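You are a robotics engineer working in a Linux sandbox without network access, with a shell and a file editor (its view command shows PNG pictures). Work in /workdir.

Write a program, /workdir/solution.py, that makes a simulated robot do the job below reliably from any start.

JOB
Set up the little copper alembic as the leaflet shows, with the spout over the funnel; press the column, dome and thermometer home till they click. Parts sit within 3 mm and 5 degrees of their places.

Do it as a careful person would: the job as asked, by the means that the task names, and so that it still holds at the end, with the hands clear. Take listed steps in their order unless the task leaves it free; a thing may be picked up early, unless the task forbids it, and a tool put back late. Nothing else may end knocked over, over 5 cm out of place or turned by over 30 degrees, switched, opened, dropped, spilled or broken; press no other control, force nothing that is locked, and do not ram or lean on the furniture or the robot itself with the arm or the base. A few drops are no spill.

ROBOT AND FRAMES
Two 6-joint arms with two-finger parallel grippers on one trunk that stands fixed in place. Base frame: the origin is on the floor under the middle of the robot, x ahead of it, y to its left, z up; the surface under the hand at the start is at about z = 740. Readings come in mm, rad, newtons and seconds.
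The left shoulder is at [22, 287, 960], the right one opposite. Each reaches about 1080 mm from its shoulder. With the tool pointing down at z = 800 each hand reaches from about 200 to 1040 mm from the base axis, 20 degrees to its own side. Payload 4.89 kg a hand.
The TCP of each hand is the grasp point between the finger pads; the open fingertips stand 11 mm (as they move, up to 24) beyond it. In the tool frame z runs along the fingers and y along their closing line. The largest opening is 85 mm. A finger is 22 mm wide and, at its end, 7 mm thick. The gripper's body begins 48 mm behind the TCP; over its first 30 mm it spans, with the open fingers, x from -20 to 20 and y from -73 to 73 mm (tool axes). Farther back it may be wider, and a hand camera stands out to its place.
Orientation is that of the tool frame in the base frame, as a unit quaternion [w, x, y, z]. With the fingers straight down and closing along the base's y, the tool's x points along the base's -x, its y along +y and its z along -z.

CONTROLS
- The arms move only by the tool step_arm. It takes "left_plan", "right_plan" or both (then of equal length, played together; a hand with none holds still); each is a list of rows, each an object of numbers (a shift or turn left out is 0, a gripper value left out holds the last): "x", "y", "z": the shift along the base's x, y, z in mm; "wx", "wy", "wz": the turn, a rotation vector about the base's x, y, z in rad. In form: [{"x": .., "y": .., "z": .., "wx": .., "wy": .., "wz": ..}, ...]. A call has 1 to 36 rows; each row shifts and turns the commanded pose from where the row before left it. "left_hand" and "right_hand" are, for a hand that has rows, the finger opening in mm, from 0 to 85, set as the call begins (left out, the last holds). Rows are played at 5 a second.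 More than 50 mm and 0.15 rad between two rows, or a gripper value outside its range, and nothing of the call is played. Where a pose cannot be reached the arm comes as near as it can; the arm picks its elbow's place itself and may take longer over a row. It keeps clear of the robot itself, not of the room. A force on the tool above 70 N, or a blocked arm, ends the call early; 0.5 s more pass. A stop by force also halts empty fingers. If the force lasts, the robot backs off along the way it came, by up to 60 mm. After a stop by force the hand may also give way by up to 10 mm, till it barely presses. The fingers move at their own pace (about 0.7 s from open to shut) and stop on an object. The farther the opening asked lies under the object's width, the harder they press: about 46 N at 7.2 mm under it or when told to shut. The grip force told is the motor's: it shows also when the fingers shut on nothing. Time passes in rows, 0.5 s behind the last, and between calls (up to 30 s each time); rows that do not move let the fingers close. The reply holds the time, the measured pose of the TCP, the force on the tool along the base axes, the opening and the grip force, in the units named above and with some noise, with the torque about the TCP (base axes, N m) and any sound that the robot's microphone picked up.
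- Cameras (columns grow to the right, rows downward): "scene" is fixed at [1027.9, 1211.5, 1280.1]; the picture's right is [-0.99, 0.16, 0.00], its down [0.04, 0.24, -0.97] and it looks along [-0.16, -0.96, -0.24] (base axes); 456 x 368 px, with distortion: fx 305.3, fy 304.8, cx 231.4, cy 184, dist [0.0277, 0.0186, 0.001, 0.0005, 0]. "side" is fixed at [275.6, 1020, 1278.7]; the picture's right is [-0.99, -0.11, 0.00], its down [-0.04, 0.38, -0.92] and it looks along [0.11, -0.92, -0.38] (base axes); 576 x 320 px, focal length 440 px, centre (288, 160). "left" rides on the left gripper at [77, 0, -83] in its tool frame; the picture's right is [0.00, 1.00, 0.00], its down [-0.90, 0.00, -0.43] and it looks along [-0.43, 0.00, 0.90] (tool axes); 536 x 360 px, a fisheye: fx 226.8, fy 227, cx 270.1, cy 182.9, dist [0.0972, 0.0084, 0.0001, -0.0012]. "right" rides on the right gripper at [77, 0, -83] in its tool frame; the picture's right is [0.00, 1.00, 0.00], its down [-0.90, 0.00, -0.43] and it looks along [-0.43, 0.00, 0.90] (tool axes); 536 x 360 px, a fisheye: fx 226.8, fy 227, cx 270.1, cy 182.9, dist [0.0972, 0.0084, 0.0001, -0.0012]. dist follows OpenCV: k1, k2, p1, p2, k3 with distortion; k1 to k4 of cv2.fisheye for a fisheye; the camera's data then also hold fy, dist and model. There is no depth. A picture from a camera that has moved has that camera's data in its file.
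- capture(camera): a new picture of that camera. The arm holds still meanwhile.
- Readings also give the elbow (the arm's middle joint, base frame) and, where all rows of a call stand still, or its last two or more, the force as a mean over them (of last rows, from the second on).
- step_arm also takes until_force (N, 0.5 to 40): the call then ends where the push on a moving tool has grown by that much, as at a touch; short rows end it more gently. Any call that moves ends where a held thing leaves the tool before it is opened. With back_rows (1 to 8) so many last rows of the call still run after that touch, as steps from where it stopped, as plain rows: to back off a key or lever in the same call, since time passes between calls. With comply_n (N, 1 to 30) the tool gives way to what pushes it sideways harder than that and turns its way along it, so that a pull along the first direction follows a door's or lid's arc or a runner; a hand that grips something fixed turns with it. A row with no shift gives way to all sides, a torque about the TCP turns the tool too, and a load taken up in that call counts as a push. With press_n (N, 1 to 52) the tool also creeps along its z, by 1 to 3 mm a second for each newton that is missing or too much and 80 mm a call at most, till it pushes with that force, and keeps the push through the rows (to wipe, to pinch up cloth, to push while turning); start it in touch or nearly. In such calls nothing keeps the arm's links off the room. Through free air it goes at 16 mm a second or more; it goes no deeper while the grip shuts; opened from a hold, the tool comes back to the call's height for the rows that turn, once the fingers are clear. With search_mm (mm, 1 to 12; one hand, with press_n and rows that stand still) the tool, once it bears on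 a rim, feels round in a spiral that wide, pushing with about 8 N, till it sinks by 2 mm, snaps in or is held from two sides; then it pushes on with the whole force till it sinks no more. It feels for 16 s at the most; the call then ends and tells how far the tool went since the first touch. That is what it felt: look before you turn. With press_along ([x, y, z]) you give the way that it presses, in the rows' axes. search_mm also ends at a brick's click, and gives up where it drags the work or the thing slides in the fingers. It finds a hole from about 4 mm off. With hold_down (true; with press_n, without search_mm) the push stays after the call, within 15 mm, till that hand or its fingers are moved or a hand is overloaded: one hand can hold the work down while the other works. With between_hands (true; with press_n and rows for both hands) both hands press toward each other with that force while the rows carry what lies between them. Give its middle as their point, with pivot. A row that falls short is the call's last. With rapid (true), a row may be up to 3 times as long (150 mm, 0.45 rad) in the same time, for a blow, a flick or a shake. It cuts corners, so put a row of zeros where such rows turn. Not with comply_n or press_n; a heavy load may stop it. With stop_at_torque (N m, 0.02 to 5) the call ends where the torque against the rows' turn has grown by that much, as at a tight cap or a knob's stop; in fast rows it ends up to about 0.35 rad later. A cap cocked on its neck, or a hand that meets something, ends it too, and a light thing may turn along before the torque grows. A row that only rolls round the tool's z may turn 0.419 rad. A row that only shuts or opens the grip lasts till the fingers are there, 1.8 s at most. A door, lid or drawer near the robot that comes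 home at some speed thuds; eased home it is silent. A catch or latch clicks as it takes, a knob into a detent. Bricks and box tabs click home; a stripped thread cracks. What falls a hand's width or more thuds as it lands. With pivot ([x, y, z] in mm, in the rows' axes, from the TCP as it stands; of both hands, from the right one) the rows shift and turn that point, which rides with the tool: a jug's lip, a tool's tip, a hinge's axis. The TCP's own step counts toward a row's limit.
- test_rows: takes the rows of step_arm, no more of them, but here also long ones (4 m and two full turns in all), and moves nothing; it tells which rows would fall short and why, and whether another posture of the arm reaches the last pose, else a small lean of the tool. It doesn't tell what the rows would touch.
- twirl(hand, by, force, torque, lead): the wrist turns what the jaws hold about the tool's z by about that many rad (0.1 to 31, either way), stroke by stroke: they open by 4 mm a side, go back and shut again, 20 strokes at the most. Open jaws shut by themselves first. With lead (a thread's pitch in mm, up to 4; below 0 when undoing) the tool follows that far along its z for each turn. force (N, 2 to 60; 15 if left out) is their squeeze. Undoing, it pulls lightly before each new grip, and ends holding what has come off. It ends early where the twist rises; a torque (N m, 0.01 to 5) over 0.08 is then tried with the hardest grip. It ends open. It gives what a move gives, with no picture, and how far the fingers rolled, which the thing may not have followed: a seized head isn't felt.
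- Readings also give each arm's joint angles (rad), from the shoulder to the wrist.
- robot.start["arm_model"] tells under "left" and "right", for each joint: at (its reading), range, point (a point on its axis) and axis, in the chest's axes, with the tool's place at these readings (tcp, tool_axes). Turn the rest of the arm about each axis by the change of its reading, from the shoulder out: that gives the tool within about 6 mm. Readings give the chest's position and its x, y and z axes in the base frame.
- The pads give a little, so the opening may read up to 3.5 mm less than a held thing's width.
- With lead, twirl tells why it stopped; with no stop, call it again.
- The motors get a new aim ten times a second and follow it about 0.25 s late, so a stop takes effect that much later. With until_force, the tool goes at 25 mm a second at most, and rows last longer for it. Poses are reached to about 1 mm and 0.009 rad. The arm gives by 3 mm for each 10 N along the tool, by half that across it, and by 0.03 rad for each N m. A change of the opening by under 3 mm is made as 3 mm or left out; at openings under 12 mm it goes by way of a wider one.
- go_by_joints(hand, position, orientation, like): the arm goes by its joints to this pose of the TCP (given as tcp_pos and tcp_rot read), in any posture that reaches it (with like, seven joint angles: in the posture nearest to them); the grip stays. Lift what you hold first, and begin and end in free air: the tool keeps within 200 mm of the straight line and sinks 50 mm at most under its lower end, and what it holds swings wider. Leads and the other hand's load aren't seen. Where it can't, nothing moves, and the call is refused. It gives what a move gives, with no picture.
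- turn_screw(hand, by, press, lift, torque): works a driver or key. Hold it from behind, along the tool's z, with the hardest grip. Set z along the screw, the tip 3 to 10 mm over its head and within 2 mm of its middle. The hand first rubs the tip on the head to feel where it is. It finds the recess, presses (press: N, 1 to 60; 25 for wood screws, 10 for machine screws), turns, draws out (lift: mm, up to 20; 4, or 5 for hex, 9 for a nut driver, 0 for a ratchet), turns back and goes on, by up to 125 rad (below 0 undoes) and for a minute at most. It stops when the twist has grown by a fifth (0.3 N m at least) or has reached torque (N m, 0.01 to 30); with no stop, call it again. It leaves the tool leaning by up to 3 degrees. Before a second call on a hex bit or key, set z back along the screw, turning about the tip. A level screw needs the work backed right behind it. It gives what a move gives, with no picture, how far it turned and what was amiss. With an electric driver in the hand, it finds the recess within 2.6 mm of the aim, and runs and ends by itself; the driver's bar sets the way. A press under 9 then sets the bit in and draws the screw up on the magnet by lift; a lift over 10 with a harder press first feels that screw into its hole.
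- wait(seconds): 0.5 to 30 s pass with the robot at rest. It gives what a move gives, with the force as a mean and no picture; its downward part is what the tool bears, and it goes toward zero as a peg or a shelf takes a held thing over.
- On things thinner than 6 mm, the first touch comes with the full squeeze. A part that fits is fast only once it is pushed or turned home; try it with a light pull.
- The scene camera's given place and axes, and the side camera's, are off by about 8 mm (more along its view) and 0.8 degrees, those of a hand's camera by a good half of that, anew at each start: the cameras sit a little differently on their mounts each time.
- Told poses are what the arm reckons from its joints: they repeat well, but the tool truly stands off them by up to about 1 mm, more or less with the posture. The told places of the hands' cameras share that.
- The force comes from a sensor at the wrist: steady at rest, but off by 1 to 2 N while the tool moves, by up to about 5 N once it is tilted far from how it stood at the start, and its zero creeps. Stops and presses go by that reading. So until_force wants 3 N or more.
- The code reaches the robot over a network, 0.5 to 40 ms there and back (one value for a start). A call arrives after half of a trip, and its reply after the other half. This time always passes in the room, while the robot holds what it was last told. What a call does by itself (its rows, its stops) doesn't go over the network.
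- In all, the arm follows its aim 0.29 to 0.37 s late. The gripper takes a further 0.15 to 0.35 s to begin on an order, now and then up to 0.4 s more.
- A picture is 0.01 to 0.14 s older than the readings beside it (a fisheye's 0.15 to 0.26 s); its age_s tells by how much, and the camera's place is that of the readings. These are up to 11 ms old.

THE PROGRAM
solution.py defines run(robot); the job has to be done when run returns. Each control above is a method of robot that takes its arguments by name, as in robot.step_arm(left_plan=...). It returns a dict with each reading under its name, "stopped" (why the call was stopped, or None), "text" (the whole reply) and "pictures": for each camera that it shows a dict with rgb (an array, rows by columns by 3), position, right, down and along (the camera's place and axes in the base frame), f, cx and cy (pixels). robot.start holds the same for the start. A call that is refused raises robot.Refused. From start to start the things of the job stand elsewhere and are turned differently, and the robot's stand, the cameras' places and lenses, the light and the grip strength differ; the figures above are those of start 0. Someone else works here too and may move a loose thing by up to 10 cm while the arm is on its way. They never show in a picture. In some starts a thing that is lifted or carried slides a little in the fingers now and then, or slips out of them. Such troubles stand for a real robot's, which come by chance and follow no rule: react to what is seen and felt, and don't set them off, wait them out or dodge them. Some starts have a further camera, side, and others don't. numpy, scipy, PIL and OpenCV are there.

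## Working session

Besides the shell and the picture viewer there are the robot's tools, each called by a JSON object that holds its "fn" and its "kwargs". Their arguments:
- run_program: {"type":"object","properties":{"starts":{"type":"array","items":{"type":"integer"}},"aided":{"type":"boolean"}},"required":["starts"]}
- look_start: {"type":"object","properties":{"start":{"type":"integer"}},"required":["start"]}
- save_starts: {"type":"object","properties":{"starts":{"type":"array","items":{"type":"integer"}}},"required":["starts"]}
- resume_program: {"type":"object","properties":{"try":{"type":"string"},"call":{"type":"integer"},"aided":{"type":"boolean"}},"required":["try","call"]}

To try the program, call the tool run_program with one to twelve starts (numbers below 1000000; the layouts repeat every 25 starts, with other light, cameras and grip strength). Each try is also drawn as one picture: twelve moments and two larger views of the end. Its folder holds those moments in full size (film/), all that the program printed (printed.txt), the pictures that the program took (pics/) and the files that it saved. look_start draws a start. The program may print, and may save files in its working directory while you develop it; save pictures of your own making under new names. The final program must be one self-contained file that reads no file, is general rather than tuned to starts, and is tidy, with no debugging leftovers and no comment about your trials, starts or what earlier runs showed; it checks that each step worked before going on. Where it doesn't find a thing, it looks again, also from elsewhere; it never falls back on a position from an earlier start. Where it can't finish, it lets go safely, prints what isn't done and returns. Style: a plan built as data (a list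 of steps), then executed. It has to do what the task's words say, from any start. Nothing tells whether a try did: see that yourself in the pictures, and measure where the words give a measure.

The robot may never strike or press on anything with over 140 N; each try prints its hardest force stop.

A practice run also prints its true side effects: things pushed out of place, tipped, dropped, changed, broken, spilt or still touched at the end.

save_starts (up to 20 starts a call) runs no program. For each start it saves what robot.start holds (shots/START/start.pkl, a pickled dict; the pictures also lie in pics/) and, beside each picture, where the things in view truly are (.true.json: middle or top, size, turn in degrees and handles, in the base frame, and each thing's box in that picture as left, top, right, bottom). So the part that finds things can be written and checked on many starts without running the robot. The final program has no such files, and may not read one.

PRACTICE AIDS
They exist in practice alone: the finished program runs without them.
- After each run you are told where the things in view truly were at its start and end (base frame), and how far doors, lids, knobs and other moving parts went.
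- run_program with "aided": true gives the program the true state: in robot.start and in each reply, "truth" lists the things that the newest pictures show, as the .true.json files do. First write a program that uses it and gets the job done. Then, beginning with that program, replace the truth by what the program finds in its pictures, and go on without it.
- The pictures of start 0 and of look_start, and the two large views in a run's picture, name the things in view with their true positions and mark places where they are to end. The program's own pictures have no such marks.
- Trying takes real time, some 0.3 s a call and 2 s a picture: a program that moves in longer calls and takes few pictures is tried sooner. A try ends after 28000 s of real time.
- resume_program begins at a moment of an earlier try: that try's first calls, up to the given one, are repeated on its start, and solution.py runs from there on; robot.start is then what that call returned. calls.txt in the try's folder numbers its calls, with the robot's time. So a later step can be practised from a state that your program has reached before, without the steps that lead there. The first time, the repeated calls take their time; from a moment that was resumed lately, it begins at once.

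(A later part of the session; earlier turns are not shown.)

```bash
cd /workdir && cat src/f_find.py src/g_hand.py
```

```text
# ---------------------------------------------------------------- searching in pictures

# Mean and spread of log(red / green), log(green / blue) and log(green), each against the board's.
COLOURS = {"copper": [(0.7, 1.05, -0.7), (0.3, 0.55, 0.7)], "brass": [(0.33, 1.4, -0.2), (0.15, 0.55, 0.45)],
           "iron": [(0.27, 0.35, -1.65), (0.25, 0.35, 0.5)], "blue": [(-0.3, -0.65, -1.0), (0.45, 0.3, 0.6)],
           "white": [(0.06, 0.02, 0.35), (0.06, 0.08, 0.4)], "steel": [(0.11, 0.12, -0.4), (0.11, 0.2, 0.6)],
           "paper": [(0.08, 0.05, 0.3), (0.07, 0.08, 0.4)], "mirrored wood": [(0.22, 0.38, -0.5), (0.1, 0.3, 0.35)]}
MAY_LOOK = {"white": "steel", "steel": "mirrored wood"}
CONVINCING, CERTAIN = 0.48, 0.6
SIGHT_LINES = unit(np.array([[np.cos(2.4 * k) * np.sqrt(1 - z * z), np.sin(2.4 * k) * np.sqrt(1 - z * z), z]
                             for k, z in enumerate(np.linspace(-0.997, 0.997, 300))]))


def floor_height(points):
    """The height of the slab, the board or the table under points in the slab's frame."""
    under = [((points[..., :2] > b.low[:2]) & (points[..., :2] < b.high[:2])).all(axis=-1) for b in (SLAB, BOARD)]
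    return np.select(under, [SLAB.high[2], BOARD.high[2]], TABLE.high[2])


@cache
def sketches(part):
    """For each of the sight lines: points of the part's outline, their tangents, and points of its face."""
    result, shapes = [], part.shapes[:part.body]
    skin = np.concatenate([shape.skin(part.radius / 5) for shape in shapes])
    for eye in part.middle + 300 * SIGHT_LINES:
        points, tangents, weight = (np.concatenate(a) for a in zip(*(s.outline(eye, part.radius / 9) for s in shapes)))
        covered = hidden(np.r_[points, skin], eye, [(shapes, np.eye(4))])
        total, face = np.cumsum(weight * ~covered[:len(points)]), skin[~covered[len(points):]]
        some = np.searchsorted(total, total[-1] * np.arange(0.5, 48) / 48)
        result.append((points[some], tangents[some], face[np.linspace(0, len(face) - 1, 16).astype(int)]))
    return [np.array(a) for a in zip(*result)]


@cache
def attitudes(part):
    """The ways in which a part may stand or lie, as poses over the point of the floor under its middle."""
    if part.round:
        turns = [turn(UP, heading) @ turn(EY, tilt) for tilt in range(0, 181, 12)
                 for heading in np.linspace(0, 360, 1 + int(27 * np.sin(np.radians(tilt))), endpoint=False)]
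    else:
        rolls = [turn(EX, roll) for roll in range(-135, 136, 15)]
        leans = [turn(EY, part.resting_tilt(0, roll) + more) @ roll for roll in rolls for more in (-10, 0, 10)]
        turns = [turn(UP, heading) @ lean for heading in range(0, 360, 10) for lean in leans]
    return np.array([part.on_floor(attitude) for attitude in turns])


def board_grey(views, slab):
    """The logarithm of the board's colour in the pictures of one camera."""
    board = apply(slab, grid(range(-215, -95, 20), range(-390, 391, 20), [-22]))
    light = np.concatenate([sample(np.log(view.rgb + 8), view.project(board)[None])[0, view.sees(board, [])]
                            for view in views])
    return np.median(light[light[:, 0] - light[:, 2] < 0.5], axis=0)


class Clues:
    """What one picture offers to a search: edges by direction, colours, and what is not yet explained."""

    def __init__(self, view):
        self.view, self.colours = view, {}
        self.tint = (np.log(view.rgb + 8) - view.hand.grey) @ np.float32([[1, 0, 0], [-1, 1, 1], [0, -1, 0]])
        self.tint[..., 2] = np.minimum(self.tint[..., 2], 0.5)
        dx, dy = (cv2.Sobel(view.rgb, -1, *order) / full_contrast(view.rgb)[..., None] / 4 for order in ((1, 0), (0, 1)))
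        power, twice = dot(dx, dx) + dot(dy, dy), np.arctan2(2 * dot(dx, dy), dot(dx, dx) - dot(dy, dy))
        self.edge = power / (power + 0.2 ** 2)
        self.edges = [self.edge * np.maximum(np.cos(twice - k * np.pi / 4), 0) ** 2 for k in range(8)]
        self.open = view.inside(grid(*map(range, power.shape))[:, ::-1]).reshape(power.shape).astype(np.float32)
        self.cover(*view.fingers)

    def explain(self, shapes, T):
        self.cover(shapes, T)
        self.view.discount(shapes, T)

    def cover(self, shapes, T):
        for shape in shapes:
            outline = cv2.convexHull(self.view.project(apply(T, shape.skin(12))).round().astype(np.int32))
            cv2.fillConvexPoly(self.open, outline, 0)
            cv2.polylines(self.open, [outline], True, 0, 3)

    def colour(self, name):
        if name not in self.colours:
            mean, width = np.array(COLOURS[name], np.float32)
            self.colours[name] = np.exp(-0.5 * np.sum(((self.tint - mean) / width) ** 2, axis=2))
        return self.colours[name]

    def at(self, image, points):
        """An image's values where points fall, and whether they are in open view."""
        uv = self.view.project(points).reshape(-1, points.shape[-2], 2)
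        return sample(image, uv).reshape(points.shape[:-1]), sample(self.open, uv).reshape(points.shape[:-1])

    def stack(self, colour, stride):
        """The eight edge maps and the colour map, forgiving a miss by about the stride, with a wide border."""
        maps = [cv2.dilate(edge * self.open, np.ones((stride | 1,) * 2)) for edge in self.edges]
        maps = [cv2.blur(m, (stride | 1,) * 2) - 0.6 * cv2.blur(m, (6 * stride + 5,) * 2) + 0.3 for m in maps]
        maps.append(cv2.blur(self.colour(colour) * self.open, (stride | 1,) * 2))
        return np.pad(np.clip(190 * np.array(maps), 0, 255).astype(np.uint8), ((0, 0), *[(14 * stride,) * 2] * 2))


def find_leaflet(clues, slab):
    """The pose at which the leaflet's border has paper on its inner side and none on its outer side."""
    (x0, y0, _), (x1, y1, _) = LEAFLET.low, LEAFLET.high
    inner, outer = (apply(LEAFLET.frame, Block((x0 - m, y0 - m, 0), (x1 + m, y1 + m, 0)).outline(None, 40 + m / 9)[0])
                    for m in (-9, 9))
    papers, best = [cv2.blur(clue.colour("paper"), (5, 5)) for clue in clues], np.array([300, -120, 0])
    for ranges in [(range(-120, 121, 15), range(-240, 241, 15), range(-25, 26, 5)),
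                   (range(-9, 10, 3), range(-9, 10, 3), (-2, 0, 2))]:
        trials = best + grid(*ranges)
        poses = np.array([slab @ pose((x, y, TABLE.high[2])) @ turn(UP, heading) for x, y, heading in trials])
        score = 0
        for sign, border in ((1, inner), (-1, outer)):
            points = apply(poses, border)
            values, visible = np.stack([clue.at(paper, points) for clue, paper in zip(clues, papers)], axis=1)
            score = score + sign * np.mean((values * visible).sum(axis=0) / (visible.sum(axis=0) + 0.3), axis=1)
        best = trials[score.argmax()]
    return poses[score.argmax()]


def likely_spots(part, clues, slab, count):
    """Places on the floor over which the pictures agree on something of the part's size and colour."""
    xs, ys, size = range(-288, 400, 8), range(-528, 529, 8), part.radius if part.round else 30
    spots = grid(xs, ys, [0])
    spots[:, 2] = floor_height(spots)
    points, total, seen = apply(slab, spots) + np.array([0.1, 0.3, 0.55, 0.8])[:, None, None] * part.height * UP, 0, 0
    for clue in clues:
        colour, edge = (cv2.GaussianBlur(image * clue.open, (0, 0), size / 3.5)
                        for image in (clue.colour(part.colour), clue.edge))
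        value, visible = clue.at(np.log(colour * edge + 2e-3) + 6.2, points)
        visible = visible * np.minimum(350 / norm(points - clue.view.eye), 1) ** 3
        total, seen = total + value * visible, seen + visible
    merit = (total / (seen + 0.3)).max(axis=0).reshape(len(xs), len(ys))
    merit, best = (merit - 0.6 * cv2.GaussianBlur(merit, (0, 0), size / 5)).ravel(), []
    merit[TABLE.distance(spots - 40 * UP) > 0] = -9
    for _ in range(count):
        best.append(spots[merit.argmax()].copy())
        merit[norm(spots - best[-1]) < max(25, 0.8 * size)] = -9
    return apply(slab, best)


def match_sketches(part, clues, slab, spot, stacks):
    """How well the part's sketches match near a spot, and the pose in which they match best, for a few tilts."""
    step, poses = max(2.4, 0.075 * part.radius), attitudes(part)
    places = spot + grid(*[step * np.arange(-9, 10)] * 2, [-10, -5, 0, 5])
    middle, total, seen = spot + 0.4 * part.height * UP, 0, 0
    for clue in nearest([clue for clue in clues if clue.at(clue.open, middle[None])[0] > 0.5], middle, 7, []):
        view = clue.view
        stride = max(1, round(step * view.focal[0] / norm(middle - view.eye)))
        if (clue, stride) not in stacks:
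            stacks[clue, stride] = sliding_window_view(clue.stack(part.colour, stride), (28 * stride + 1,) * 2, (1, 2))
        sight = ((view.eye - middle) @ poses[:, :3, :3] @ SIGHT_LINES.T).argmax(axis=1)
        points, tangents, face = (a[sight] for a in sketches(part))
        uv = view.project(spot + apply(poses, np.concatenate([points, face], axis=1)))
        run = view.project(spot + apply(poses, points + 0.1 * tangents)) - uv[:, :48]
        channel = np.full(uv.shape[:2], 8)
        channel[:, :48] = np.round(np.arctan2(-run[..., 0], run[..., 1]) * 8 / np.pi) % 8
        u, v = np.clip(uv.round(), 0, np.subtract(view.rgb.shape[1::-1], 1)).astype(int).T
        response = stacks[clue, stride][..., ::stride, ::stride][channel.T, v, u].sum(axis=0, dtype=np.uint16)
        shift = (view.project(places + middle - spot) - view.project(middle)) / stride
        across, down = np.clip(shift.round() + 14, 0, 28).astype(int).T
        visible = clue.at(clue.open, places + middle - spot)[0]
        total, seen = total + (response[:, down, across] / np.float32(64 * 190) - 0.3) * visible, seen + visible
    if np.isscalar(seen):
        return []
    score, band = total / (seen + 0.7), np.digitize(angle(poses[:, :3, 2], UP), [30, 65, 115, 150])
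    found = []
    for members in (np.flatnonzero(band == k) for k in set(band)):
        k, place = np.unravel_index(score[members].argmax(), (len(members), len(places)))
        found.append((score[members[k], place], pose(places[place]) @ poses[members[k]]))
    return found


def nearest(clues, point, count, others):
    ranked = sorted(clues, key=lambda clue: norm(point - clue.view.eye))
    return list(itertools.islice((clue for clue in ranked if clue.view.sees(point[None], others)[0]), count))


def likeness(part, T, clues, others):
    """How well edges and colours bear out that a part is at a pose."""
    share, _ = support(part.shapes[:part.body], T, [clue.view for clue in clues], others)
    points, values = apply(T, part.core), [np.zeros(5)]
    for clue in clues:
        colour = np.maximum(clue.colour(part.colour), clue.colour(MAY_LOOK.get(part.colour, part.colour)))
        values.append(clue.at(colour, points)[0][clue.view.sees(points, others)])
    return share * min(np.concatenate(values).mean() / (0.38 if part.colour == "copper" else 0.25), 1)


def settle(part, T, clues, others):
    """The pose near T that suits the pictures best, after its merit."""
    near = nearest(clues, apply(T, part.middle), 6, others)
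    reaches = ROUGH if part.round else (7, 7, 5, 5) + ROUGH
    T = fit(part.shapes[:part.body], T, [clue.view for clue in near], others, reaches)
    return likeness(part, T, near, others), T


def oddness(part, T, slab, skins):
    """What speaks against a pose: the part would float, or stick in the floor, the wall or another thing's skin."""
    points = apply(inv(slab) @ T, part.core)
    afloat = max(abs((points[:, 2] - floor_height(points)).min()), -SCREENS[0].distance(points).min())
    overlap = np.isfinite(skins.query(apply(T, part.core), distance_upper_bound=3)[0]).mean()
    return 0.02 * np.clip(afloat - 2.5, 0, 15) + max(overlap - 0.03, 0)


def best_distinct(part, rated, count):
    """So many of the best of some rated poses that differ from each other; upright ones are a little preferred."""
    kept = []
    for _, T in sorted(rated, key=lambda entry: -entry[0] - 0.02 * (entry[1][2, 2] > 0.85)):
        if all(norm(apply(T, part.middle) - apply(U, part.middle)) > 0.3 * part.radius
               or angle(T[:3, 2], U[:3, 2]) > 20 for U in kept):
            kept.append(T)
            if len(kept) == count:
                break
    return kept


def search(part, clues, slab, others, hints):
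    """The best pose for a part among the hints or else anywhere on the table, after its merit."""
    settled = [settle(part, settle(part, T, clues, others)[1], clues, others) for T in hints]
    rated = [(0, None)] + [(merit + 0.05 * (merit > CONVINCING), T) for merit, T in settled]
    stacks, skins = {}, cKDTree(np.concatenate([apply(T, s.skin(5)) for shapes, T in others for s in shapes]))
    for enough, spots, counts in ((CERTAIN, 18, (8, 4, 2, 1)), (CONVINCING + 0.05, 50, (40, 8, 3, 1))):
        if max(merit for merit, _ in rated) > enough:
            break
        guesses = [guess for spot in likely_spots(part, clues, slab, spots)
                   for guess in match_sketches(part, clues, slab, spot, stacks)]
        for count in counts:
            settled = [settle(part, T, clues, others) for T in best_distinct(part, guesses, count)]
            guesses = [(merit - oddness(part, T, slab, skins), T) for merit, T in settled]
            rated += guesses
    return max(rated, key=lambda entry: entry[0])


def spun(part, T, clues, others):
    """T, turned about the part's axis till what stands out from its round body lies where the pictures show it."""
    near, others = nearest(clues, apply(T, part.middle), 6, others), [(part.shapes[:part.body], T), *others]
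    spout = np.concatenate([shape.skin(5) for shape in part.shapes[part.body:]])

    def evidence(U):
        share, length = support(part.shapes[part.body:], U, [clue.view for clue in near], others)
        colour = np.mean([clue.at(clue.colour(part.colour), apply(U, spout))[0] for clue in near])
        return (share + colour - 0.4) * length

    return max((T @ turn(UP, spin) for spin in range(0, 360, 3)), key=evidence)


# ---------------------------------------------------------------- driving a hand

GIVE = 0.42  # mm by which a press leaves the commanded pose ahead of the tool, for each newton


class Trouble(Exception):
    """Something went wrong that a fresh look and another attempt may mend."""


@dataclass
class Load:
    """A part in a hand: where it came from, its pose in the tool frame, and how far off the camera reads that."""
    part: Part
    grip: Grip
    origin: np.ndarray
    held: np.ndarray
    misreading: np.ndarray
    lost: bool = False


class Hand:
    """One arm with its gripper and camera. `aim` is the commanded pose, `tool` the measured one."""

    def __init__(self, robot, side):
        self.robot, self.side, self.arm = robot, side, Arm(side)
        self.read(robot.start)
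        picture = robot.start["pictures"][side]
        self.lever = camera_axes(picture).T @ (picture["position"] - self.tool[:3, 3])
        self.camera = inv(self.tool) @ pose(picture["position"], camera_axes(picture))
        self.mount, self.grey = np.eye(4), None
        self.aim, self.load, self.clicked = self.tool, None, False

    def read(self, reply):
        turned = Rotation.from_quat(np.roll(reply[self.side + "_tcp_rot"], -1))
        self.tool = pose(reply[self.side + "_tcp_pos"], turned.as_matrix())
        self.gap = reply[self.side + "_finger_gap"]

    @property
    def posture(self):
        return self.arm.solve(self.aim)

    @property
    def parked(self):
        return norm((self.posture - self.arm.home) * JOINT_WEIGHT) < 20

    @property
    def carried(self):
        return self.tool @ self.load.held

    def play(self, poses, gap=None, **options):
        """One call through the poses. Returns why it was stopped, if it was."""
        rows = [dict(zip(("x", "y", "z", "wx", "wy", "wz"), difference(b, a).tolist()))
                for a, b in zip([self.aim, *poses], poses)]
        if gap is not None:
            options[self.side + "_hand"] = float(gap)
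        reply = self.robot.step_arm(**{self.side + "_plan": rows}, **options)
        self.read(reply)
        self.aim = self.tool if reply["stopped"] else poses[-1]
        self.clicked |= bool(re.search("heard:.*(snap|click)", reply["text"]))
        if self.load and ("left the tool" in str(reply["stopped"]) or self.gap < self.load.grip.width - 4.5):
            self.load.lost = True
            raise Trouble(f"the {self.load.part.name} slipped out of the fingers")
        return reply["stopped"]

    def follow(self, path, stride, gap=None, **options):
        """Runs gently along a path, a function of 0..1, with at most about `stride` mm in a row."""
        coarse = path(np.linspace(0, 1, 9))
        steps = np.array([difference(b, a) for a, b in zip(coarse, coarse[1:])])
        rows = int(13 * max(norm(steps[:, :3]).max(), 340 * norm(steps[:, 3:]).max()) / stride) + 2
        calls = rows // 33 + 1
        for k in range(calls):
            ease = (1 - np.cos(np.linspace(0, np.pi, rows // calls + 2)[1:])) / 2
            poses = path((k + ease) / calls)
            stopped = self.play([*poses, poses[-1]], gap, **options)
            if stopped:
                raise Trouble(f"the {self.side} arm was stopped: {stopped}")
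        lag = difference(self.tool, self.aim)
        self.aim = self.tool if norm(lag[:3]) > 1.5 else nudged(self.aim, 0.4 * lag)
        if norm(lag[:3]) > 8:
            raise Trouble(f"the {self.side} arm fell short")

    def swing_to(self, posture, gap=None):
        start = self.posture
        self.follow(lambda t: self.arm.pose(start + t[:, None] * (posture - start))[0], 34 if self.load else 46, gap)

    def slide_to(self, T, stride=16, **options):
        start, step = self.aim, difference(T, self.aim)
        self.follow(lambda t: np.array([nudged(start, share * step) for share in t]), stride, **options)

    def feel_down(self, distance):
        """Sinks slowly till the hand touches something, and tells whether it did."""
        for heights in np.array_split(np.arange(distance), int(distance / 36) + 1):
            if self.play([raised(self.aim, -1 - k) for k in range(len(heights))], until_force=4):
                return True
        return False

    def press(self, force, **options):
        if not self.play([self.aim] * 8, press_n=force, press_along=[0, 0, -1], **options):
            self.aim = raised(self.tool, -GIVE * force)

    def press_till_click(self, travel):
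        """Presses harder and harder, till something clicks or the hand has sunk by more than travel."""
        height = self.tool[2, 3]
        for force in (18, 23, 28, 34, 40, 46, 52, 52):
            if not self.clicked and height - self.tool[2, 3] < travel:
                self.press(force)

    def set_gap(self, gap):
        self.play([self.aim] * 6, gap)

    def let_go(self):
        grip, self.load = self.load.grip, None
        self.play([self.tool] * 6, grip.opening)

    def picture(self):
        return View(self.robot.capture(camera=self.side)["pictures"][self.side], self)

    def see_load(self, views, others):
        """How pictures show the load shifted in the fingers, which leave it free mainly along their faces; None if
        they don't show it."""
        shapes, axes = self.load.part.shapes, np.kron(np.eye(2), self.tool[:3, :3])
        stiffness = axes @ np.diag([0.3, 30, 0.1, 3e4, 6e2, 3e4]) @ axes.T
        pivots = [turn(EY, pitch) @ self.load.held for pitch in range(-60, 61, 10)]
        slides = [raised(self.tool @ held, -drop) for held in pivots for drop in (0, 6, 12)]
        for starts in ([self.carried], slides):
            poses = [fit(shapes, T, views, others, COARSE, stiffness) for T in starts]
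            share, T = max(((support(shapes, T, views, others)[0], T) for T in poses), key=lambda entry: entry[0])
            if share > 0.48:
                return difference(inv(self.tool) @ T, self.load.held)
        return None

    def note_shift(self, shift):
        if norm(shift[:3]) > 1.2 or norm(shift[3:]) > 0.025:
            self.load.held = nudged(self.load.held, shift)
```

```bash
cd /workdir && cat src/h_table.py
```

```text
# ---------------------------------------------------------------- getting about and knowing where things are

SIGHT = unit(np.array([-0.3, 0, 0.95]))
VIEW_TURNS = np.array([turn(UP, heading) @ turn(EY, lean) @ DOWN
                       for heading in range(-180, 180, 20) for lean in (-32, -15, 0, 17)])
LEAFLET_ZONE = Block((150, -520, -32), (545, 100, 240))
PARTS_ZONE = Block((-270, -520, -32), (545, 520, 118))


class Table:
    """The poses of the slab, the leaflet and the parts. A part without a place is in a hand or has to be found."""

    def __init__(self, robot):
        self.hands = [Hand(robot, "left"), Hand(robot, "right")]
        self.first_views = [View(robot.start["pictures"][hand.side], hand) for hand in self.hands]
        self.slab, self.leaflet = find_slab(self.first_views), None
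        self.places, self.last_seen, self.seated = {}, {}, set()

    def other(self, hand):
        return self.hands[hand is self.hands[0]]

    @property
    def missing(self):
        held = [hand.load.part for hand in self.hands if hand.load]
        return [part for part in PLAINEST_FIRST if part not in self.places and part not in held]

    def forget(self, part):
        self.seated.discard(part)
        self.last_seen[part] = self.places.pop(part)

    def things(self, but=None):
        """What may stand in the way of a look at a part."""
        fixed = [(FITTINGS[4:], self.slab)] + ([] if self.leaflet is None else [([LEAFLET], self.leaflet)])
        return fixed + [(part.shapes, T) for part, T in self.places.items() if part is not but]

    def room(self, hand, gap, places=None, load=None, other_posture=None, wary=True):
        """Where a hand may go; while parts are missing, a wary one stays above all that may stand on the table."""
        zones = [SLAB, BOARD, TABLE, SHIRT, *SCREENS, *TOWEL_RAIL] + ([PARTS_ZONE] if wary and self.missing else [])
        blocks = [block.at(self.slab) for block in zones] + ROBOT_BODY
        blocks.append(LEAFLET_ZONE.at(self.slab) if self.leaflet is None else LEAFLET.at(self.leaflet).grown(7))
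        skins = [apply(T, part.skin) for part, T in (self.places if places is None else places).items()]
        other = self.other(hand).arm
        clouds = [(cKDTree(np.concatenate(skins + [apply(self.slab, FITTINGS_SKIN)])), 0),
                  other.cloud(other.home if other_posture is None else other_posture)]
        return Room(hand.arm, gap, blocks, clouds, load)

    def travel(self, hand, posture, gap=None):
        """Takes a hand, with its load, round everything to a posture."""
        load = apply(hand.load.held, hand.load.part.hull) if hand.load else None
        room = self.room(hand, max(hand.gap, gap or 0), None, load, self.other(hand).posture)
        for margin, detour in [(TRAVEL_MARGIN, 130), (6, 70), (4, 200), (WORK_MARGIN, 100)]:
            route = room.route(hand.posture, posture, margin, detour)
            if route is not None:
                for stop in route[1:]:
                    hand.swing_to(stop, gap)
                return
        raise Trouble(f"the {hand.side} arm has no free way")

    def park(self, hand):
        if not hand.parked:
            self.travel(hand, hand.arm.home)

    def withdraw(self, hand):
        """Draws a hand back along its fingers and up out of the parts, as far as there is room."""
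        if hand.parked:
            return
        room = self.room(hand, hand.gap, other_posture=self.other(hand).posture, wary=False)
        top = apply(self.slab, PARTS_ZONE.high)[2] + 45
        for move in (lambda T, s: backed(T, s * STANDOFF), lambda T, s: raised(T, s * max(top - T[2, 3], 0))):
            poses = np.array([move(hand.aim, share) for share in np.linspace(0, 1, 9)])
            clearance = room.clearance_at(poses)
            free = np.cumprod(clearance > min(clearance[0] - 3, WORK_MARGIN)).sum()
            hand.slide_to(poses[max(free - 1, 0)], 12)

    def look(self, hand, point, distance, count, at=None):
        """Pictures of a point from so many different sides, as far as the hand gets there."""
        other = self.other(hand)
        if not other.load:
            self.park(other)
        tools = np.concatenate([VIEW_TURNS] * 2)
        sights, far = tools[:, :3, :3] @ SIGHT, np.repeat([1, 1.35], len(VIEW_TURNS))
        eyes = point - distance * far[:, None] * sights
        tools[:, :3, 3] = eyes - tools[:, :3, :3] @ hand.camera[:3, 3]
        postures = hand.arm.solve(tools)
        free = np.flatnonzero(self.room(hand, 85, other_posture=other.posture).clearance(postures) > 2 * TRAVEL_MARGIN)
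        probes, things = point + 18 * np.array([EX, EY, -EX, -EY, UP]), self.things(at)
        merit = np.array([-12. * hidden(probes, eyes[k], things).sum() - 45 * (far[k] - 1) for k in free])
        views, novelty = [], np.full(len(free), 55.)
        while len(views) < count and np.isfinite(merit).any():
            pick = np.argmax(merit + novelty - norm((postures[free] - hand.posture) * JOINT_WEIGHT) / 45)
            k, merit[pick] = free[pick], -np.inf
            self.travel(hand, postures[k], 85)
            views.append(hand.picture())
            novelty = np.minimum(novelty, 0.8 * angle(sights[free], sights[k])
                                 + 0.15 * angle(tools[free, :3, 0], tools[k, :3, 0]))
        return views

    def sweep(self, shift):
        """Pictures of the slab and of both ends of the table, from places that vary with shift."""
        views = []
        for hand, side in zip(self.hands, (1, -1)):
            views += self.look(hand, apply(self.slab, (-shift, shift * side, 0)), 260, 4)
            views += self.look(hand, apply(self.slab, (shift - 50, (300 + shift) * side, 0)), 320, 4)
        return views

    def survey(self):
        """Finds the slab, calibrates both cameras on it, and finds the leaflet and the parts."""
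        for shift in (0, 40, -40):
            views = self.sweep(shift)
            for guess in (self.slab, find_slab(views)):
                for hand in self.hands:
                    hand.mount = np.eye(4)
                self.slab, share = calibrate(guess, views, self.hands)
                if share > 0.45:
                    for hand in self.hands:
                        hand.grey = board_grey([v for v in views + self.first_views if v.hand is hand], self.slab)
                    self.leaflet = find_leaflet([Clues(view) for view in views], self.slab)
                    return self.search(views)
        raise Trouble("the slab is not to be seen")

    def search(self, views):
        """Looks through pictures for all missing parts."""
        clues = [Clues(view) for view in views]
        for clue in clues:
            clue.view.discount(FITTINGS, self.slab)
            for shapes, T in self.things()[1:]:
                clue.explain(shapes, T)
        for part in self.missing:
            hints = [self.slab @ NECK_REST] if part is NECK else []
            if part in self.last_seen:
                hints += [self.last_seen[part], STEP_OF[part].pose(self.slab)]
            merit, T = search(part, clues, self.slab, self.things(), hints)
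            if merit > CONVINCING:
                self.places[part] = spun(part, T, clues, self.things()) if part.body else T
                for clue in clues:
                    clue.explain(part.shapes[:part.body], T)

    def find_missing(self):
        """Looks for missing parts round where they were last seen, then all over the table."""
        for part, distance in itertools.product(self.missing, (280, 400)):
            if part in self.missing and part in self.last_seen:
                point = apply(self.last_seen[part], part.middle)
                point[2] = self.slab[2, 3] + 40
                views = self.look(self.hands[int(point[1] < 0)], point, distance, 5)
                self.notice_moves(views)
                self.search(views)
        for shift in (40, -40):
            if self.missing:
                views = self.sweep(shift)
                for part in set(self.places) - self.seated:
                    self.forget(part)
                self.search(views)
        if self.missing:
            raise Trouble(f"the {self.missing[0].name} is not to be seen")

    def is_gone(self, part, views):
        """Whether the pictures ought to show a part at its place, and don't."""
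        T, others = self.places[part], self.things(part)
        near = [view for view in views if norm(view.eye - T[:3, 3]) < 450]
        share, length = support(part.shapes, T, near, others)
        if length < 3.5 * part.radius or share > 0.45:
            return False
        U = fit(part.shapes, T, near, others, ROUGH, np.diag([1, 1, 1, 3e3, 3e3, 3e3]))
        return support(part.shapes, U, near, others)[0] < 0.4

    def notice_moves(self, views, parts=None):
        for part in parts or set(self.places) - self.seated:
            if self.is_gone(part, views):
                self.forget(part)

    def measure(self, part, views, upright=False):
        """Fits a part to fresh pictures, if it is still about where it was."""
        others, clues = self.things(part), [Clues(view) for view in views]
        stiffness = np.diag([0, 0, 0, 1, 1, 0]) * (3e4 if upright else 1e3)
        T = fit(part.shapes[:part.body], self.places[part], views, others, COARSE, stiffness)
        if likeness(part, T, clues, others) < 0.42:
            self.forget(part)
            raise Trouble(f"the {part.name} is not where it was")
        if part.body:
            T = fit(part.shapes, spun(part, T, clues, others), views, others, FINE, stiffness)
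        self.places[part] = T

    def inspect(self, hand, part, count):
        """Has a close look at a part, and returns the pictures."""
        views = self.look(hand, apply(self.places[part], part.middle), 200, count, part)
        self.measure(part, views, part in self.seated)
        self.expect_unmoved(views)
        return views

    def check_load(self, hand):
        """Notes where a load has slid to in the fingers; the other hand helps if the own camera can't tell."""
        load, helper = hand.load, self.other(hand)
        shift = None if load.grip.blind else hand.see_load([hand.picture()], self.things())
        if shift is not None:
            return hand.note_shift(shift - load.misreading)
        self.places[load.part] = hand.carried
        try:
            views = self.look(helper, apply(hand.carried, load.part.middle), 240, 3, load.part)
            self.park(helper)
        finally:
            del self.places[load.part]
        shift = hand.see_load(views, [(finger_blocks(hand.gap), hand.tool), *self.things()])
        if shift is not None:
            hand.note_shift(shift)

    def expect_unmoved(self, views, parts=None):
        self.notice_moves(views, parts)
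        if self.missing:
            raise Trouble(f"the {self.missing[0].name} has been moved")

    def free_spots(self, part):
        """A few roomy and level places on the board, as poses."""
        spots = grid(range(-190, 91, 20), range(-360, 361, 20), [BOARD.high[2]])
        reach = part.radius * np.array([EX, EY, -EX, -EY])
        level = (floor_height(spots[:, None] + reach) == BOARD.high[2]).all(axis=1)
        skins = [apply(inv(self.slab) @ T, other.hull) for other, T in self.places.items() if other is not part]
        room = cKDTree(np.concatenate(skins + [FITTINGS_SKIN])[:, :2]).query(spots[:, :2])[0]
        merit = np.where(level & (room > part.radius + 12), room - 0.1 * abs(spots[:, 1]), -np.inf)
        chosen = []
        while len(chosen) < 4 and np.isfinite(merit).any():
            chosen.append(spots[merit.argmax()])
            merit[norm(spots - chosen[-1]) < 90] = -np.inf
        return [self.slab @ pose(spot) for spot in chosen]

    def resting_places(self, part):
        """Pairs of poses: where a part may be let go of for the time being, and where it then comes to rest."""
        spots, headings = self.free_spots(part), range(0, 360, 45)
        if part is NECK:
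            places = [self.slab @ NECK_REST @ turn(UP, heading) for heading in (0, -15, 25, 180, 160, 195)]
            places += [spot @ part.on_floor(turn(UP, heading) @ turn(EX, roll))
                       for heading in headings for roll in (90, -90) for spot in spots[:2]]
            return list(zip(places, places))
        return [[spot @ part.on_floor(turn(UP, heading) @ turn(EY, t)) for t in (tilt, part.resting_tilt(tilt))]
                for tilt in (0, -45, -90) if tilt or part.stands
                for heading in (headings if tilt or part.keyed else [0]) for spot in spots]
```

```bash
cd /workdir && cat src/i_job.py; cat hooks.py mishaps.py
```

```text
# ---------------------------------------------------------------- doing the job

ATTEMPTS = 6


@dataclass
class Carry:
    """One way to take a part to a goal: the tool's pose where it picks it and where it places it."""
    cost: float
    hand: Hand
    grip: Grip
    pick: np.ndarray
    place: np.ndarray


class Job:
    def __init__(self, robot):
        self.table = Table(robot)
        self.clicked, self.measured_by, self.doubted, self.regrips = set(), {}, [], 0

    # ---- choosing how to hold a part

    def grasp_costs(self, hand, part, grip, T, lean_limits):
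        """What speaks against each grasp of a grip with the part at T; infinite where the hand has no room or leans
        by more than the limit for that slant."""
        tools = (T @ grip.grasps).reshape(-1, 4, 4)
        lean = angle(tools[:, :3, 2], -UP)
        rest = {other: place for other, place in self.table.places.items() if other is not part}
        wide, shut = self.table.room(hand, grip.opening, {**rest, part: T}), self.table.room(hand, grip.width, rest)
        slack = np.where(lean < np.repeat(lean_limits, grip.grasps.shape[1]), 8., -1)
        for room, poses, margin in [
                (wide, tools, WORK_MARGIN), (shut, tools, WORK_MARGIN), (wide, backed(tools, STANDOFF), TRAVEL_MARGIN),
                (shut, raised(tools, HOVER), TRAVEL_MARGIN), (shut, raised(tools, HOVER / 2), WORK_MARGIN),
                (wide, backed(tools, STANDOFF / 4), WORK_MARGIN), (wide, backed(tools, STANDOFF / 2), WORK_MARGIN)]:
            left = slack > 0
            slack[left] = np.minimum(slack[left], room.clearance_at(poses[left]) - margin)
        lever = dot(np.cross(apply(T, part.centroid) - tools[:, :3, 3], UP), tools[:, :3, 1])
        cost = np.where(slack > 0, (lean / 15) ** 2 + (lever / 15) ** 2 + 0.8 * (8 - slack), np.inf)
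        shape = grip.grasps.shape[:2]
        return cost.reshape(shape), tools.reshape(*shape, 4, 4), hand.arm.solve(tools).reshape(*shape, 6)

    def best_carry(self, part, start, goal, hands):
        best = None
        for grip, hand in itertools.product(part.grips, hands):
            if best and best.cost < grip.dislike:
                continue
            pick_cost, picks, pick_postures = self.grasp_costs(hand, part, grip, start, np.full(len(SLANTS), 68))
            usable = np.isfinite(pick_cost).any(axis=1)
            if not usable.any():
                continue
            place_cost, places, place_postures = self.grasp_costs(hand, part, grip, goal, 100 * usable)
            way = norm((pick_postures[:, :, None] - place_postures[:, None]) * JOINT_WEIGHT)
            stretch = np.maximum(1.3 - pick_postures[..., 2], 0) * 8 + abs(pick_postures[..., 5]) / 3
            cost = (pick_cost + stretch)[:, :, None] + place_cost[:, None] + way / 200 + grip.dislike
            if part.keyed:
                cost[:, ~np.eye(cost.shape[1], dtype=bool)] = np.inf
            cost = np.nan_to_num(cost, nan=np.inf, posinf=np.inf)
            slant, a, b = np.unravel_index(cost.argmin(), cost.shape)
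            if cost.min() < (best.cost if best else np.inf):
                best = Carry(cost.min(), hand, grip, picks[slant, a], places[slant, b])
        return best

    def goal(self, step):
        """Where the part of a step goes: at its place, as far as the play in what carries it allows."""
        goal = step.pose(self.table.slab)
        if step.on:
            height = step.place[2] + step.depth - STEP_OF[step.on].place[2]
            off = (apply(self.table.places[step.on], height * UP) - goal[:3, 3]) * [1, 1, 0]
            goal = pose(unit(off) * max(norm(off) - step.play, 0)) @ goal
        return goal

    # ---- handling a part

    def fetch(self, hand, part, goal):
        """Takes a part up and brings it over a goal."""
        table = self.table
        views = table.inspect(hand, part, 2)
        planned = table.places[part]
        carry = self.best_carry(part, planned, goal, [hand])
        if not carry:
            raise Trouble(f"the {hand.side} hand has no room to take the {part.name}")
        table.travel(hand, hand.arm.solve(backed(carry.pick, STANDOFF)), carry.grip.opening)
        views.append(hand.picture())
        table.expect_unmoved(views[-1:], [part])
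        table.measure(part, views)
        T, grasp = table.places[part], inv(planned) @ carry.pick
        if not part.keyed:
            T = T @ swing(EX, (inv(T) @ planned)[:3, 0] * [1, 1, 0])
        hand.slide_to(backed(T @ grasp, 45))
        hand.slide_to(T @ grasp, 6, until_force=7)
        table.expect_unmoved([hand.picture()], [part])
        hand.set_gap(max(carry.grip.width - 14, 0))
        table.forget(part)
        if abs(hand.gap - carry.grip.width) > 4:
            hand.set_gap(carry.grip.opening)
            raise Trouble(f"the fingers missed the {part.name}")
        held = inv(grasp)
        held[[0, 2], 3] = (inv(hand.tool) @ T)[[0, 2], 3]
        hand.load = Load(part, carry.grip, T, held, np.zeros(6))
        shift, limit = hand.see_load([hand.picture()], table.things()), np.repeat([1.2, 0.025], 3)
        if shift is not None:
            hand.load.misreading = np.clip(shift, -limit, limit)
        hand.slide_to(raised(hand.aim, HOVER), 10)
        table.travel(hand, hand.arm.solve(raised(carry.place, HOVER)))

    def hover(self, hand, goal, height):
        """Brings the load to a height over a goal, going by how it now sits in the fingers."""
        self.table.check_load(hand)
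        if not hand.load.part.keyed:
            goal = pose(goal[:3, 3], (swing(hand.carried[:3, 2], goal[:3, 2]) @ hand.carried)[:3, :3])
        for lift in (max(hand.carried[2, 3] - goal[2, 3] - 15, height), height, height):
            hand.slide_to(raised(goal, lift) @ inv(hand.load.held), 10, until_force=9)

    def release(self, hand, T):
        self.table.places[hand.load.part] = T
        hand.let_go()
        hand.slide_to(backed(hand.aim, STANDOFF), 12)

    def lower(self, hand, goal, depth, radius, tight=False):
        """Lowers the load into a seat so deep, feeling round for it if it lands on the rim. Tells whether it is in."""
        self.hover(hand, goal, depth + 12)
        if not hand.feel_down(depth + 22):
            return False
        for options in (dict(force=14 if tight else 7), dict(force=10, search_mm=radius)):
            hand.press(**options)
            if (tight and hand.clicked) or hand.carried[2, 3] - goal[2, 3] < depth * (0.75 if tight else 0.5):
                return True
        return False

    def set_down(self, hand, goal):
        self.lower(hand, goal, 14, 4)
        self.release(hand, hand.carried)

    def seat(self, hand, step, goal):
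        for radius in (4, 6, 9):
            if self.lower(hand, goal, step.depth, radius, step.click):
                return
            hand.slide_to(raised(hand.tool, 25), 6)
        raise Trouble(f"the {step.part.name} does not go into its seat")

    def press_on_top(self, hand, part):
        """Presses a part home with the fingertips."""
        table, gap = self.table, 8
        top = pose(apply(table.places[part], part.height * UP))
        tools = np.array([top @ turn(UP, h) @ backed(DOWN, fingertip(gap)) for h in range(0, 360, 15)])
        room = table.room(hand, gap, {other: T for other, T in table.places.items() if other is not part})
        free = tools[np.minimum(room.clearance_at(tools), room.clearance_at(raised(tools, 30))) > WORK_MARGIN]
        if not len(free):
            raise Trouble(f"there is no room to press the {part.name} home")
        tool = free[norm((hand.arm.solve(free) - hand.posture) * JOINT_WEIGHT).argmin()]
        hand.set_gap(gap)
        table.travel(hand, hand.arm.solve(raised(tool, 30)))
        hand.slide_to(raised(tool, 16))
        if hand.feel_down(24):
            hand.press_till_click(9)
        hand.play([raised(hand.tool, height) for height in (2, 5, 9, 14, 18, 20, 20)])
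        hand.slide_to(raised(hand.aim, 30), 10)

    def set_aside(self, part, goal=None):
        """Puts a part down on the board; if possible so that it can be taken from there to a goal."""
        table, choice = self.table, None
        for T, rest in table.resting_places(part):
            leads_on = goal is None or self.best_carry(part, rest, goal, table.hands)
            carry = (leads_on or not choice) and self.best_carry(part, table.places[part], T, table.hands)
            if carry:
                choice = carry.hand, T, rest
                if leads_on:
                    break
        if not choice:
            raise Trouble(f"no hand can take the {part.name}")
        hand, T, rest = choice
        self.fetch(hand, part, T)
        self.set_down(hand, T)
        if T[2, 2] < 0.9:
            table.places[part] = rest
            table.withdraw(hand)
            table.forget(part)

    # ---- the steps

    def confirm(self, hand, step, leniency):
        """Looks whether the part of a step sits where it belongs."""
        table, part = self.table, step.part
        table.inspect(hand, part, 3)
        self.measured_by[part] = hand
        T, goal = table.places[part], step.pose(table.slab)
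        distance = norm(apply(T, part.middle[2] * UP) - apply(goal, part.middle[2] * UP))
        degrees = max(angle(T[:3, k], goal[:3, k]) for k in ((0, 2) if part.keyed else (2,)))
        if not self.is_fast(part) and (distance > 2.5 + leniency or degrees > 4 + leniency):
            table.seated.discard(part)
            raise Trouble(f"the {part.name} sits {distance:.1f} mm and {degrees:.0f} degrees off its place")

    def covering(self, part):
        """The seated parts that stand on or over a part, topmost first."""
        above = [step.part for step in PLAN if part in (step.on, step.over) and step.part in self.table.seated]
        return [top for other in above for top in self.covering(other) + [other]]

    def is_fast(self, part):
        return any(other in self.clicked for other in [part, *self.covering(part)])

    def do(self, step, leniency):
        table, part = self.table, step.part
        if part in self.clicked:
            table.seated.add(part)
            return self.confirm(table.hands[0], step, leniency)
        if self.covering(part) and not self.is_fast(part):
            return self.set_aside(self.covering(part)[0])
        carry = self.best_carry(part, table.places[part], self.goal(step), table.hands)
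        if not carry:
            self.regrips += 1
            return self.set_aside(part, self.goal(step))
        hand = carry.hand
        if step.on and self.measured_by.get(step.on) is not hand:
            self.confirm(hand, STEP_OF[step.on], leniency + 1)
        goal = self.goal(step)
        self.fetch(hand, part, goal)
        hand.clicked = False
        try:
            self.seat(hand, step, goal)
            if step.click:
                hand.press_till_click(9)
            self.release(hand, goal)
            if step.flat_top and not hand.clicked:
                self.press_on_top(hand, part)
        finally:
            if step.click and hand.clicked:
                self.clicked.add(part)
        if step.click and not hand.clicked:
            raise Trouble(f"the {part.name} did not click")
        table.seated.add(part)
        self.confirm(hand, step, leniency)

    def put_back(self, hand):
        if hand.load and not hand.load.lost:
            origin = hand.load.origin
            hand.slide_to(raised(hand.tool, 30), 10)
            self.table.travel(hand, hand.arm.solve(raised(origin, HOVER) @ inv(hand.load.held)))
            self.set_down(hand, origin)

    def empty(self, hand):
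        """Opens the fingers, after lowering what they still hold onto whatever is below."""
        if not hand.load:
            return
        try:
            if not hand.load.lost:
                hand.feel_down(int(hand.carried[2, 3] - self.table.slab[2, 3]) + 45)
        finally:
            self.table.last_seen[hand.load.part] = hand.carried
            self.doubted = [part for part in self.table.seated if not self.covering(part)]
            hand.let_go()

    def get_clear(self):
        """Leaves the hands empty and away from the parts."""
        for hand in self.table.hands:
            for action in (self.put_back, self.empty, self.table.withdraw):
                try:
                    action(hand)
                except Trouble as trouble:
                    print(f"While getting clear: {trouble}")

    @property
    def to_do(self):
        return [step for step in PLAN if step.part not in self.table.seated]

    def complete(self):
        """Works through the plan; a step that fails, or comes undone, is taken up again."""
        failures, troubled, last_look = dict.fromkeys(PLAN, 0), False, [FUNNEL, COOLER]
        while self.to_do or troubled or self.doubted or last_look:
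            step = (self.to_do or PLAN[-1:])[0]
            try:
                if troubled:
                    self.get_clear()
                    troubled = False
                elif self.table.leaflet is None:
                    self.table.survey()
                elif self.table.missing:
                    self.table.find_missing()
                elif self.doubted:
                    part = self.doubted.pop()
                    if part in self.table.seated:
                        self.confirm(self.measured_by.get(part, self.table.hands[0]), STEP_OF[part], 1)
                elif self.to_do:
                    self.do(step, 0.4 * failures[step])
                else:
                    self.doubted, last_look = last_look, []
            except Trouble as trouble:
                print(f"While setting the {step.part.name}: {trouble}")
                failures[step], troubled = failures[step] + 1, True
                if failures[step] > ATTEMPTS:
                    raise
            if self.regrips > 2 * ATTEMPTS:
                raise Trouble(f"no grip takes the {step.part.name} to its place")


def run(robot):
    job = Job(robot)
    for action in (job.complete, job.get_clear, *(partial(job.table.park, hand) for hand in job.table.hands)):
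        try:
            action()
        except (Trouble, robot.Refused) as trouble:
            print(f"Giving up: {trouble}")
    print("Not done: " + ", ".join(step.part.name for step in job.to_do) if job.to_do else "The alembic is set up.")


# ================================================================ development hooks
import pickle, time, traceback, builtins
np.set_printoptions(precision=1,suppress=True,linewidth=200)
LOG=dict(views=[],calls=[],truth={}); JOB=[None]; NOW=dict(tag='',clock=0,calls=0)
NAMES={'spirit burner':BURNER,'iron trivet':TRIVET,'still pot':POT,'herb sieve':SIEVE,'still column':COLUMN,'onion dome':DOME,'little flask':FLASK,'cooler stand':STAND,'little funnel':FUNNEL,'coil cooler':COOLER,'swan neck':NECK,'still thermometer':THERMOMETER}
LOGF=open('log.txt','w')
def say(*a,loud=False):
    for f in [LOGF]+[None]*loud: builtins.print(f"[{NOW['calls']} {NOW['clock']:.0f}s cpu{time.process_time():.0f}]",*a,file=f,flush=True)
def print(*a):
    say('!!',*a,loud=True); NOW['troubles']=NOW.get('troubles',0)+1
    if NOW['troubles']==13 or (sum('not to be seen' in str(x) for x in a) and NOW.setdefault('unseen',NOW['calls'])<NOW['calls']): raise RuntimeError('cut short in development')
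def brief(T):
    L=inv(JOB[0].table.slab)@T; return f"{L[:3,3]} tilt {angle(L[:3,2],UP):.1f} hd {np.degrees(np.arctan2(L[1,0],L[0,0])):.1f}"
def extra(text):
    return [l for l in text.split('chest axes')[-1].split('\n')[1:] if l.strip() and not l.startswith(('stops so far','head pan'))]
def true(part):
    t=[LOG['truth'][n] for n in NAMES if NAMES[n] is part and n in LOG['truth']]
    return (t[0]['centre'],t[0].get('tilt')) if t else ''
class Spy:
    def __init__(s,r): s.r=r; s.start=r.start; s.Refused=r.Refused; s.note(r.start)
    def note(s,reply):
        for t in reply.get('truth') or []:
            o=LOG['truth'].get(t['name'])
            if o and t['name'] in NAMES and norm(np.subtract(o['centre'],t['centre']))>3 and t['name'] not in NOW['tag'] and (t['name'] not in NAMES or NAMES[t['name']].name not in NOW['tag']): say('   TRUTH moved',t['name'],o['centre'],t['centre'],t.get('tilt'))
            LOG['truth'][t['name']]=t
        NOW['clock']=reply.get('clock',NOW['clock'])
    def step_arm(s,**k):
        NOW['calls']+=1; r=s.r.step_arm(**k); s.note(r); e=[l[:230] for l in extra(r['text']) if 'mean' not in l and 'as much as was asked' not in l]
        h='left' if 'left_plan' in k else 'right'
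        LOG['calls'].append(dict(n=NOW['calls'],tag=NOW['tag'],ask={a:b for a,b in k.items() if 'plan' not in a},rows=len(k[h+'_plan']),side=h,clock=r['clock'],stopped=r['stopped'],**{a:r[h+'_'+a] for a in('tcp_pos','tcp_rot','finger_gap','gripper_force','wrist_force','wrist_torque')}))
        if e: say('   robot:',e,'at',r[h+'_tcp_pos'],'gap',r[h+'_finger_gap'],'of',len(k[h+'_plan']),'rows',NOW['tag'])
        return r
    def capture(s,camera):
        NOW['calls']+=1; r=s.r.capture(camera=camera); s.note(r); j=JOB[0].table; h=j.hands[camera=='right']; p=dict(r['pictures'][camera])
        LOG['views'].append(dict(pic=p,side=camera,tool=h.tool,gap=h.gap,tag=NOW['tag'],call=NOW['calls'],truth=r.get('truth'),places={k.name:v for k,v in j.places.items()},held=(h.load.part.name,h.load.held) if h.load else None))
        return r
def wrap(cls,name,show=None):
    f=getattr(cls,name) if cls else globals()[name]
    def g(*a,**k):
        old=NOW['tag']; NOW['tag']=old+'/'+name+''.join(':'+(x.part if isinstance(x,Step) else x).name for x in a if isinstance(x,(Step,Part)))
        try: r=f(*a,**k)
        finally: NOW['tag']=old
        try: show and show(r,*a,**k)
        except Exception as e: say('hook error',name,repr(e))
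        return r
    setattr(cls,name,g) if cls else globals().__setitem__(name,g)
_init=Job.__init__
def init(self,robot): JOB[0]=self; _init(self,robot)
Job.__init__=init
_run=run
def run(robot):
    try: _run(Spy(robot))
    except Exception as e: say(str(e) if 'cut short' in str(e) else traceback.format_exc()[-350:],loud=True)
    j=JOB[0].table; LOG.update(slab=j.slab,leaflet=j.leaflet,hands={h.side:dict(mount=h.mount,lever=h.lever) for h in j.hands},places={k.name:v for k,v in j.places.items()})
    pickle.dump(LOG,open('log.pkl','wb')); say('end',loud=True)
def force(): return LOG['calls'][-1]['wrist_force']
def at(h): return brief(h.carried) if h.load else 'tool '+brief(h.tool)
for n in('do','fetch','seat','press_on_top','confirm','get_clear','set_aside','set_down'): wrap(Job,n)
for n in('survey','find_missing','inspect'): wrap(Table,n)
wrap(None,'calibrate',lambda r,s,v,H: say('slab',r[0][:3,3],round(r[1],2),[difference(h.mount,np.eye(4))*[1,1,1,57,57,57] for h in H]))
RATED=[]
wrap(None,'settle',lambda r,*a: RATED.append(int(100*r[0])))
wrap(None,'search',lambda r,part,*a: (say(' search',part.name,r[1] is not None and brief(r[1]),int(100*r[0]),sorted(RATED)[::-1][:4],true(part)),RATED.clear()))
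wrap(Table,'is_gone',lambda r,t,part,views: (r or len(views)==1) and say('  gone?',part.name,r,np.array(support(part.shapes,t.places[part],views,t.things(part)))*[100,1]))
wrap(Table,'measure',lambda r,t,part,views,*a: say(' measure',part.name,brief(t.places[part]),[int(100*support(part.shapes,t.places[part],[v],t.things(part))[0]) for v in views],'like',int(100*likeness(part,t.places[part],[Clues(v) for v in views],t.things(part))),true(part)))
wrap(Table,'forget',lambda r,t,part: say('  forget',part.name))
wrap(Job,'best_carry',lambda r,self,part,*a: r and 'set_aside' not in NOW['tag'].split('/')[-1] and say(' carry',part.name,r.hand.side,'grip',part.grips.index(r.grip),round(r.cost,1),'lean',angle(r.pick[:3,2],-UP).round(),angle(r.place[:3,2],-UP).round()))
wrap(Hand,'see_load',lambda r,h,v,o: say('  load',len(v),r if r is None else r*[1,1,1,57,57,57],'gap',h.gap))
wrap(Hand,'feel_down',lambda r,h,d: say('  touch',r,at(h),force()))
wrap(Hand,'press',lambda r,h,*a,**k: say('  press',*a,*k.values(),at(h),force(),h.gap))
wrap(Job,'fetch',lambda r,self,hand,part,goal: say(' fetched',part.name,'for',brief(goal)))
# development only: drops parts at a random moment of the carry to exercise the recovery
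DROP=[]; RNG=[None]
_init2=Job.__init__
def init2(self,robot):
    _init2(self,robot); g=RNG[0]=np.random.default_rng(int(np.sum(robot.start['pictures']['left']['rgb'],dtype=np.int64)))
    DROP.extend([NECK]+[[BURNER,TRIVET,POT,SIEVE,COLUMN,DOME,FLASK,STAND,THERMOMETER][k] for k in g.choice(9,3,False)])
    say('drop',[p.name for p in DROP],loud=True)
Job.__init__=init2
_swing=Hand.swing_to
def swing_to(self,posture,gap=None):
    if self.load and self.load.part in DROP:
        DROP.remove(self.load.part); q=self.posture; a=RNG[0].uniform(0,1)**2
        _swing(self,q+a*(posture-q)); self.load.lost=True; say('dropping at',brief(self.carried),loud=True)
        self.play([self.aim]*4,self.load.grip.opening); raise Trouble('test drop of '+self.load.part.name)
    _swing(self,posture,gap)
Hand.swing_to=swing_to
```

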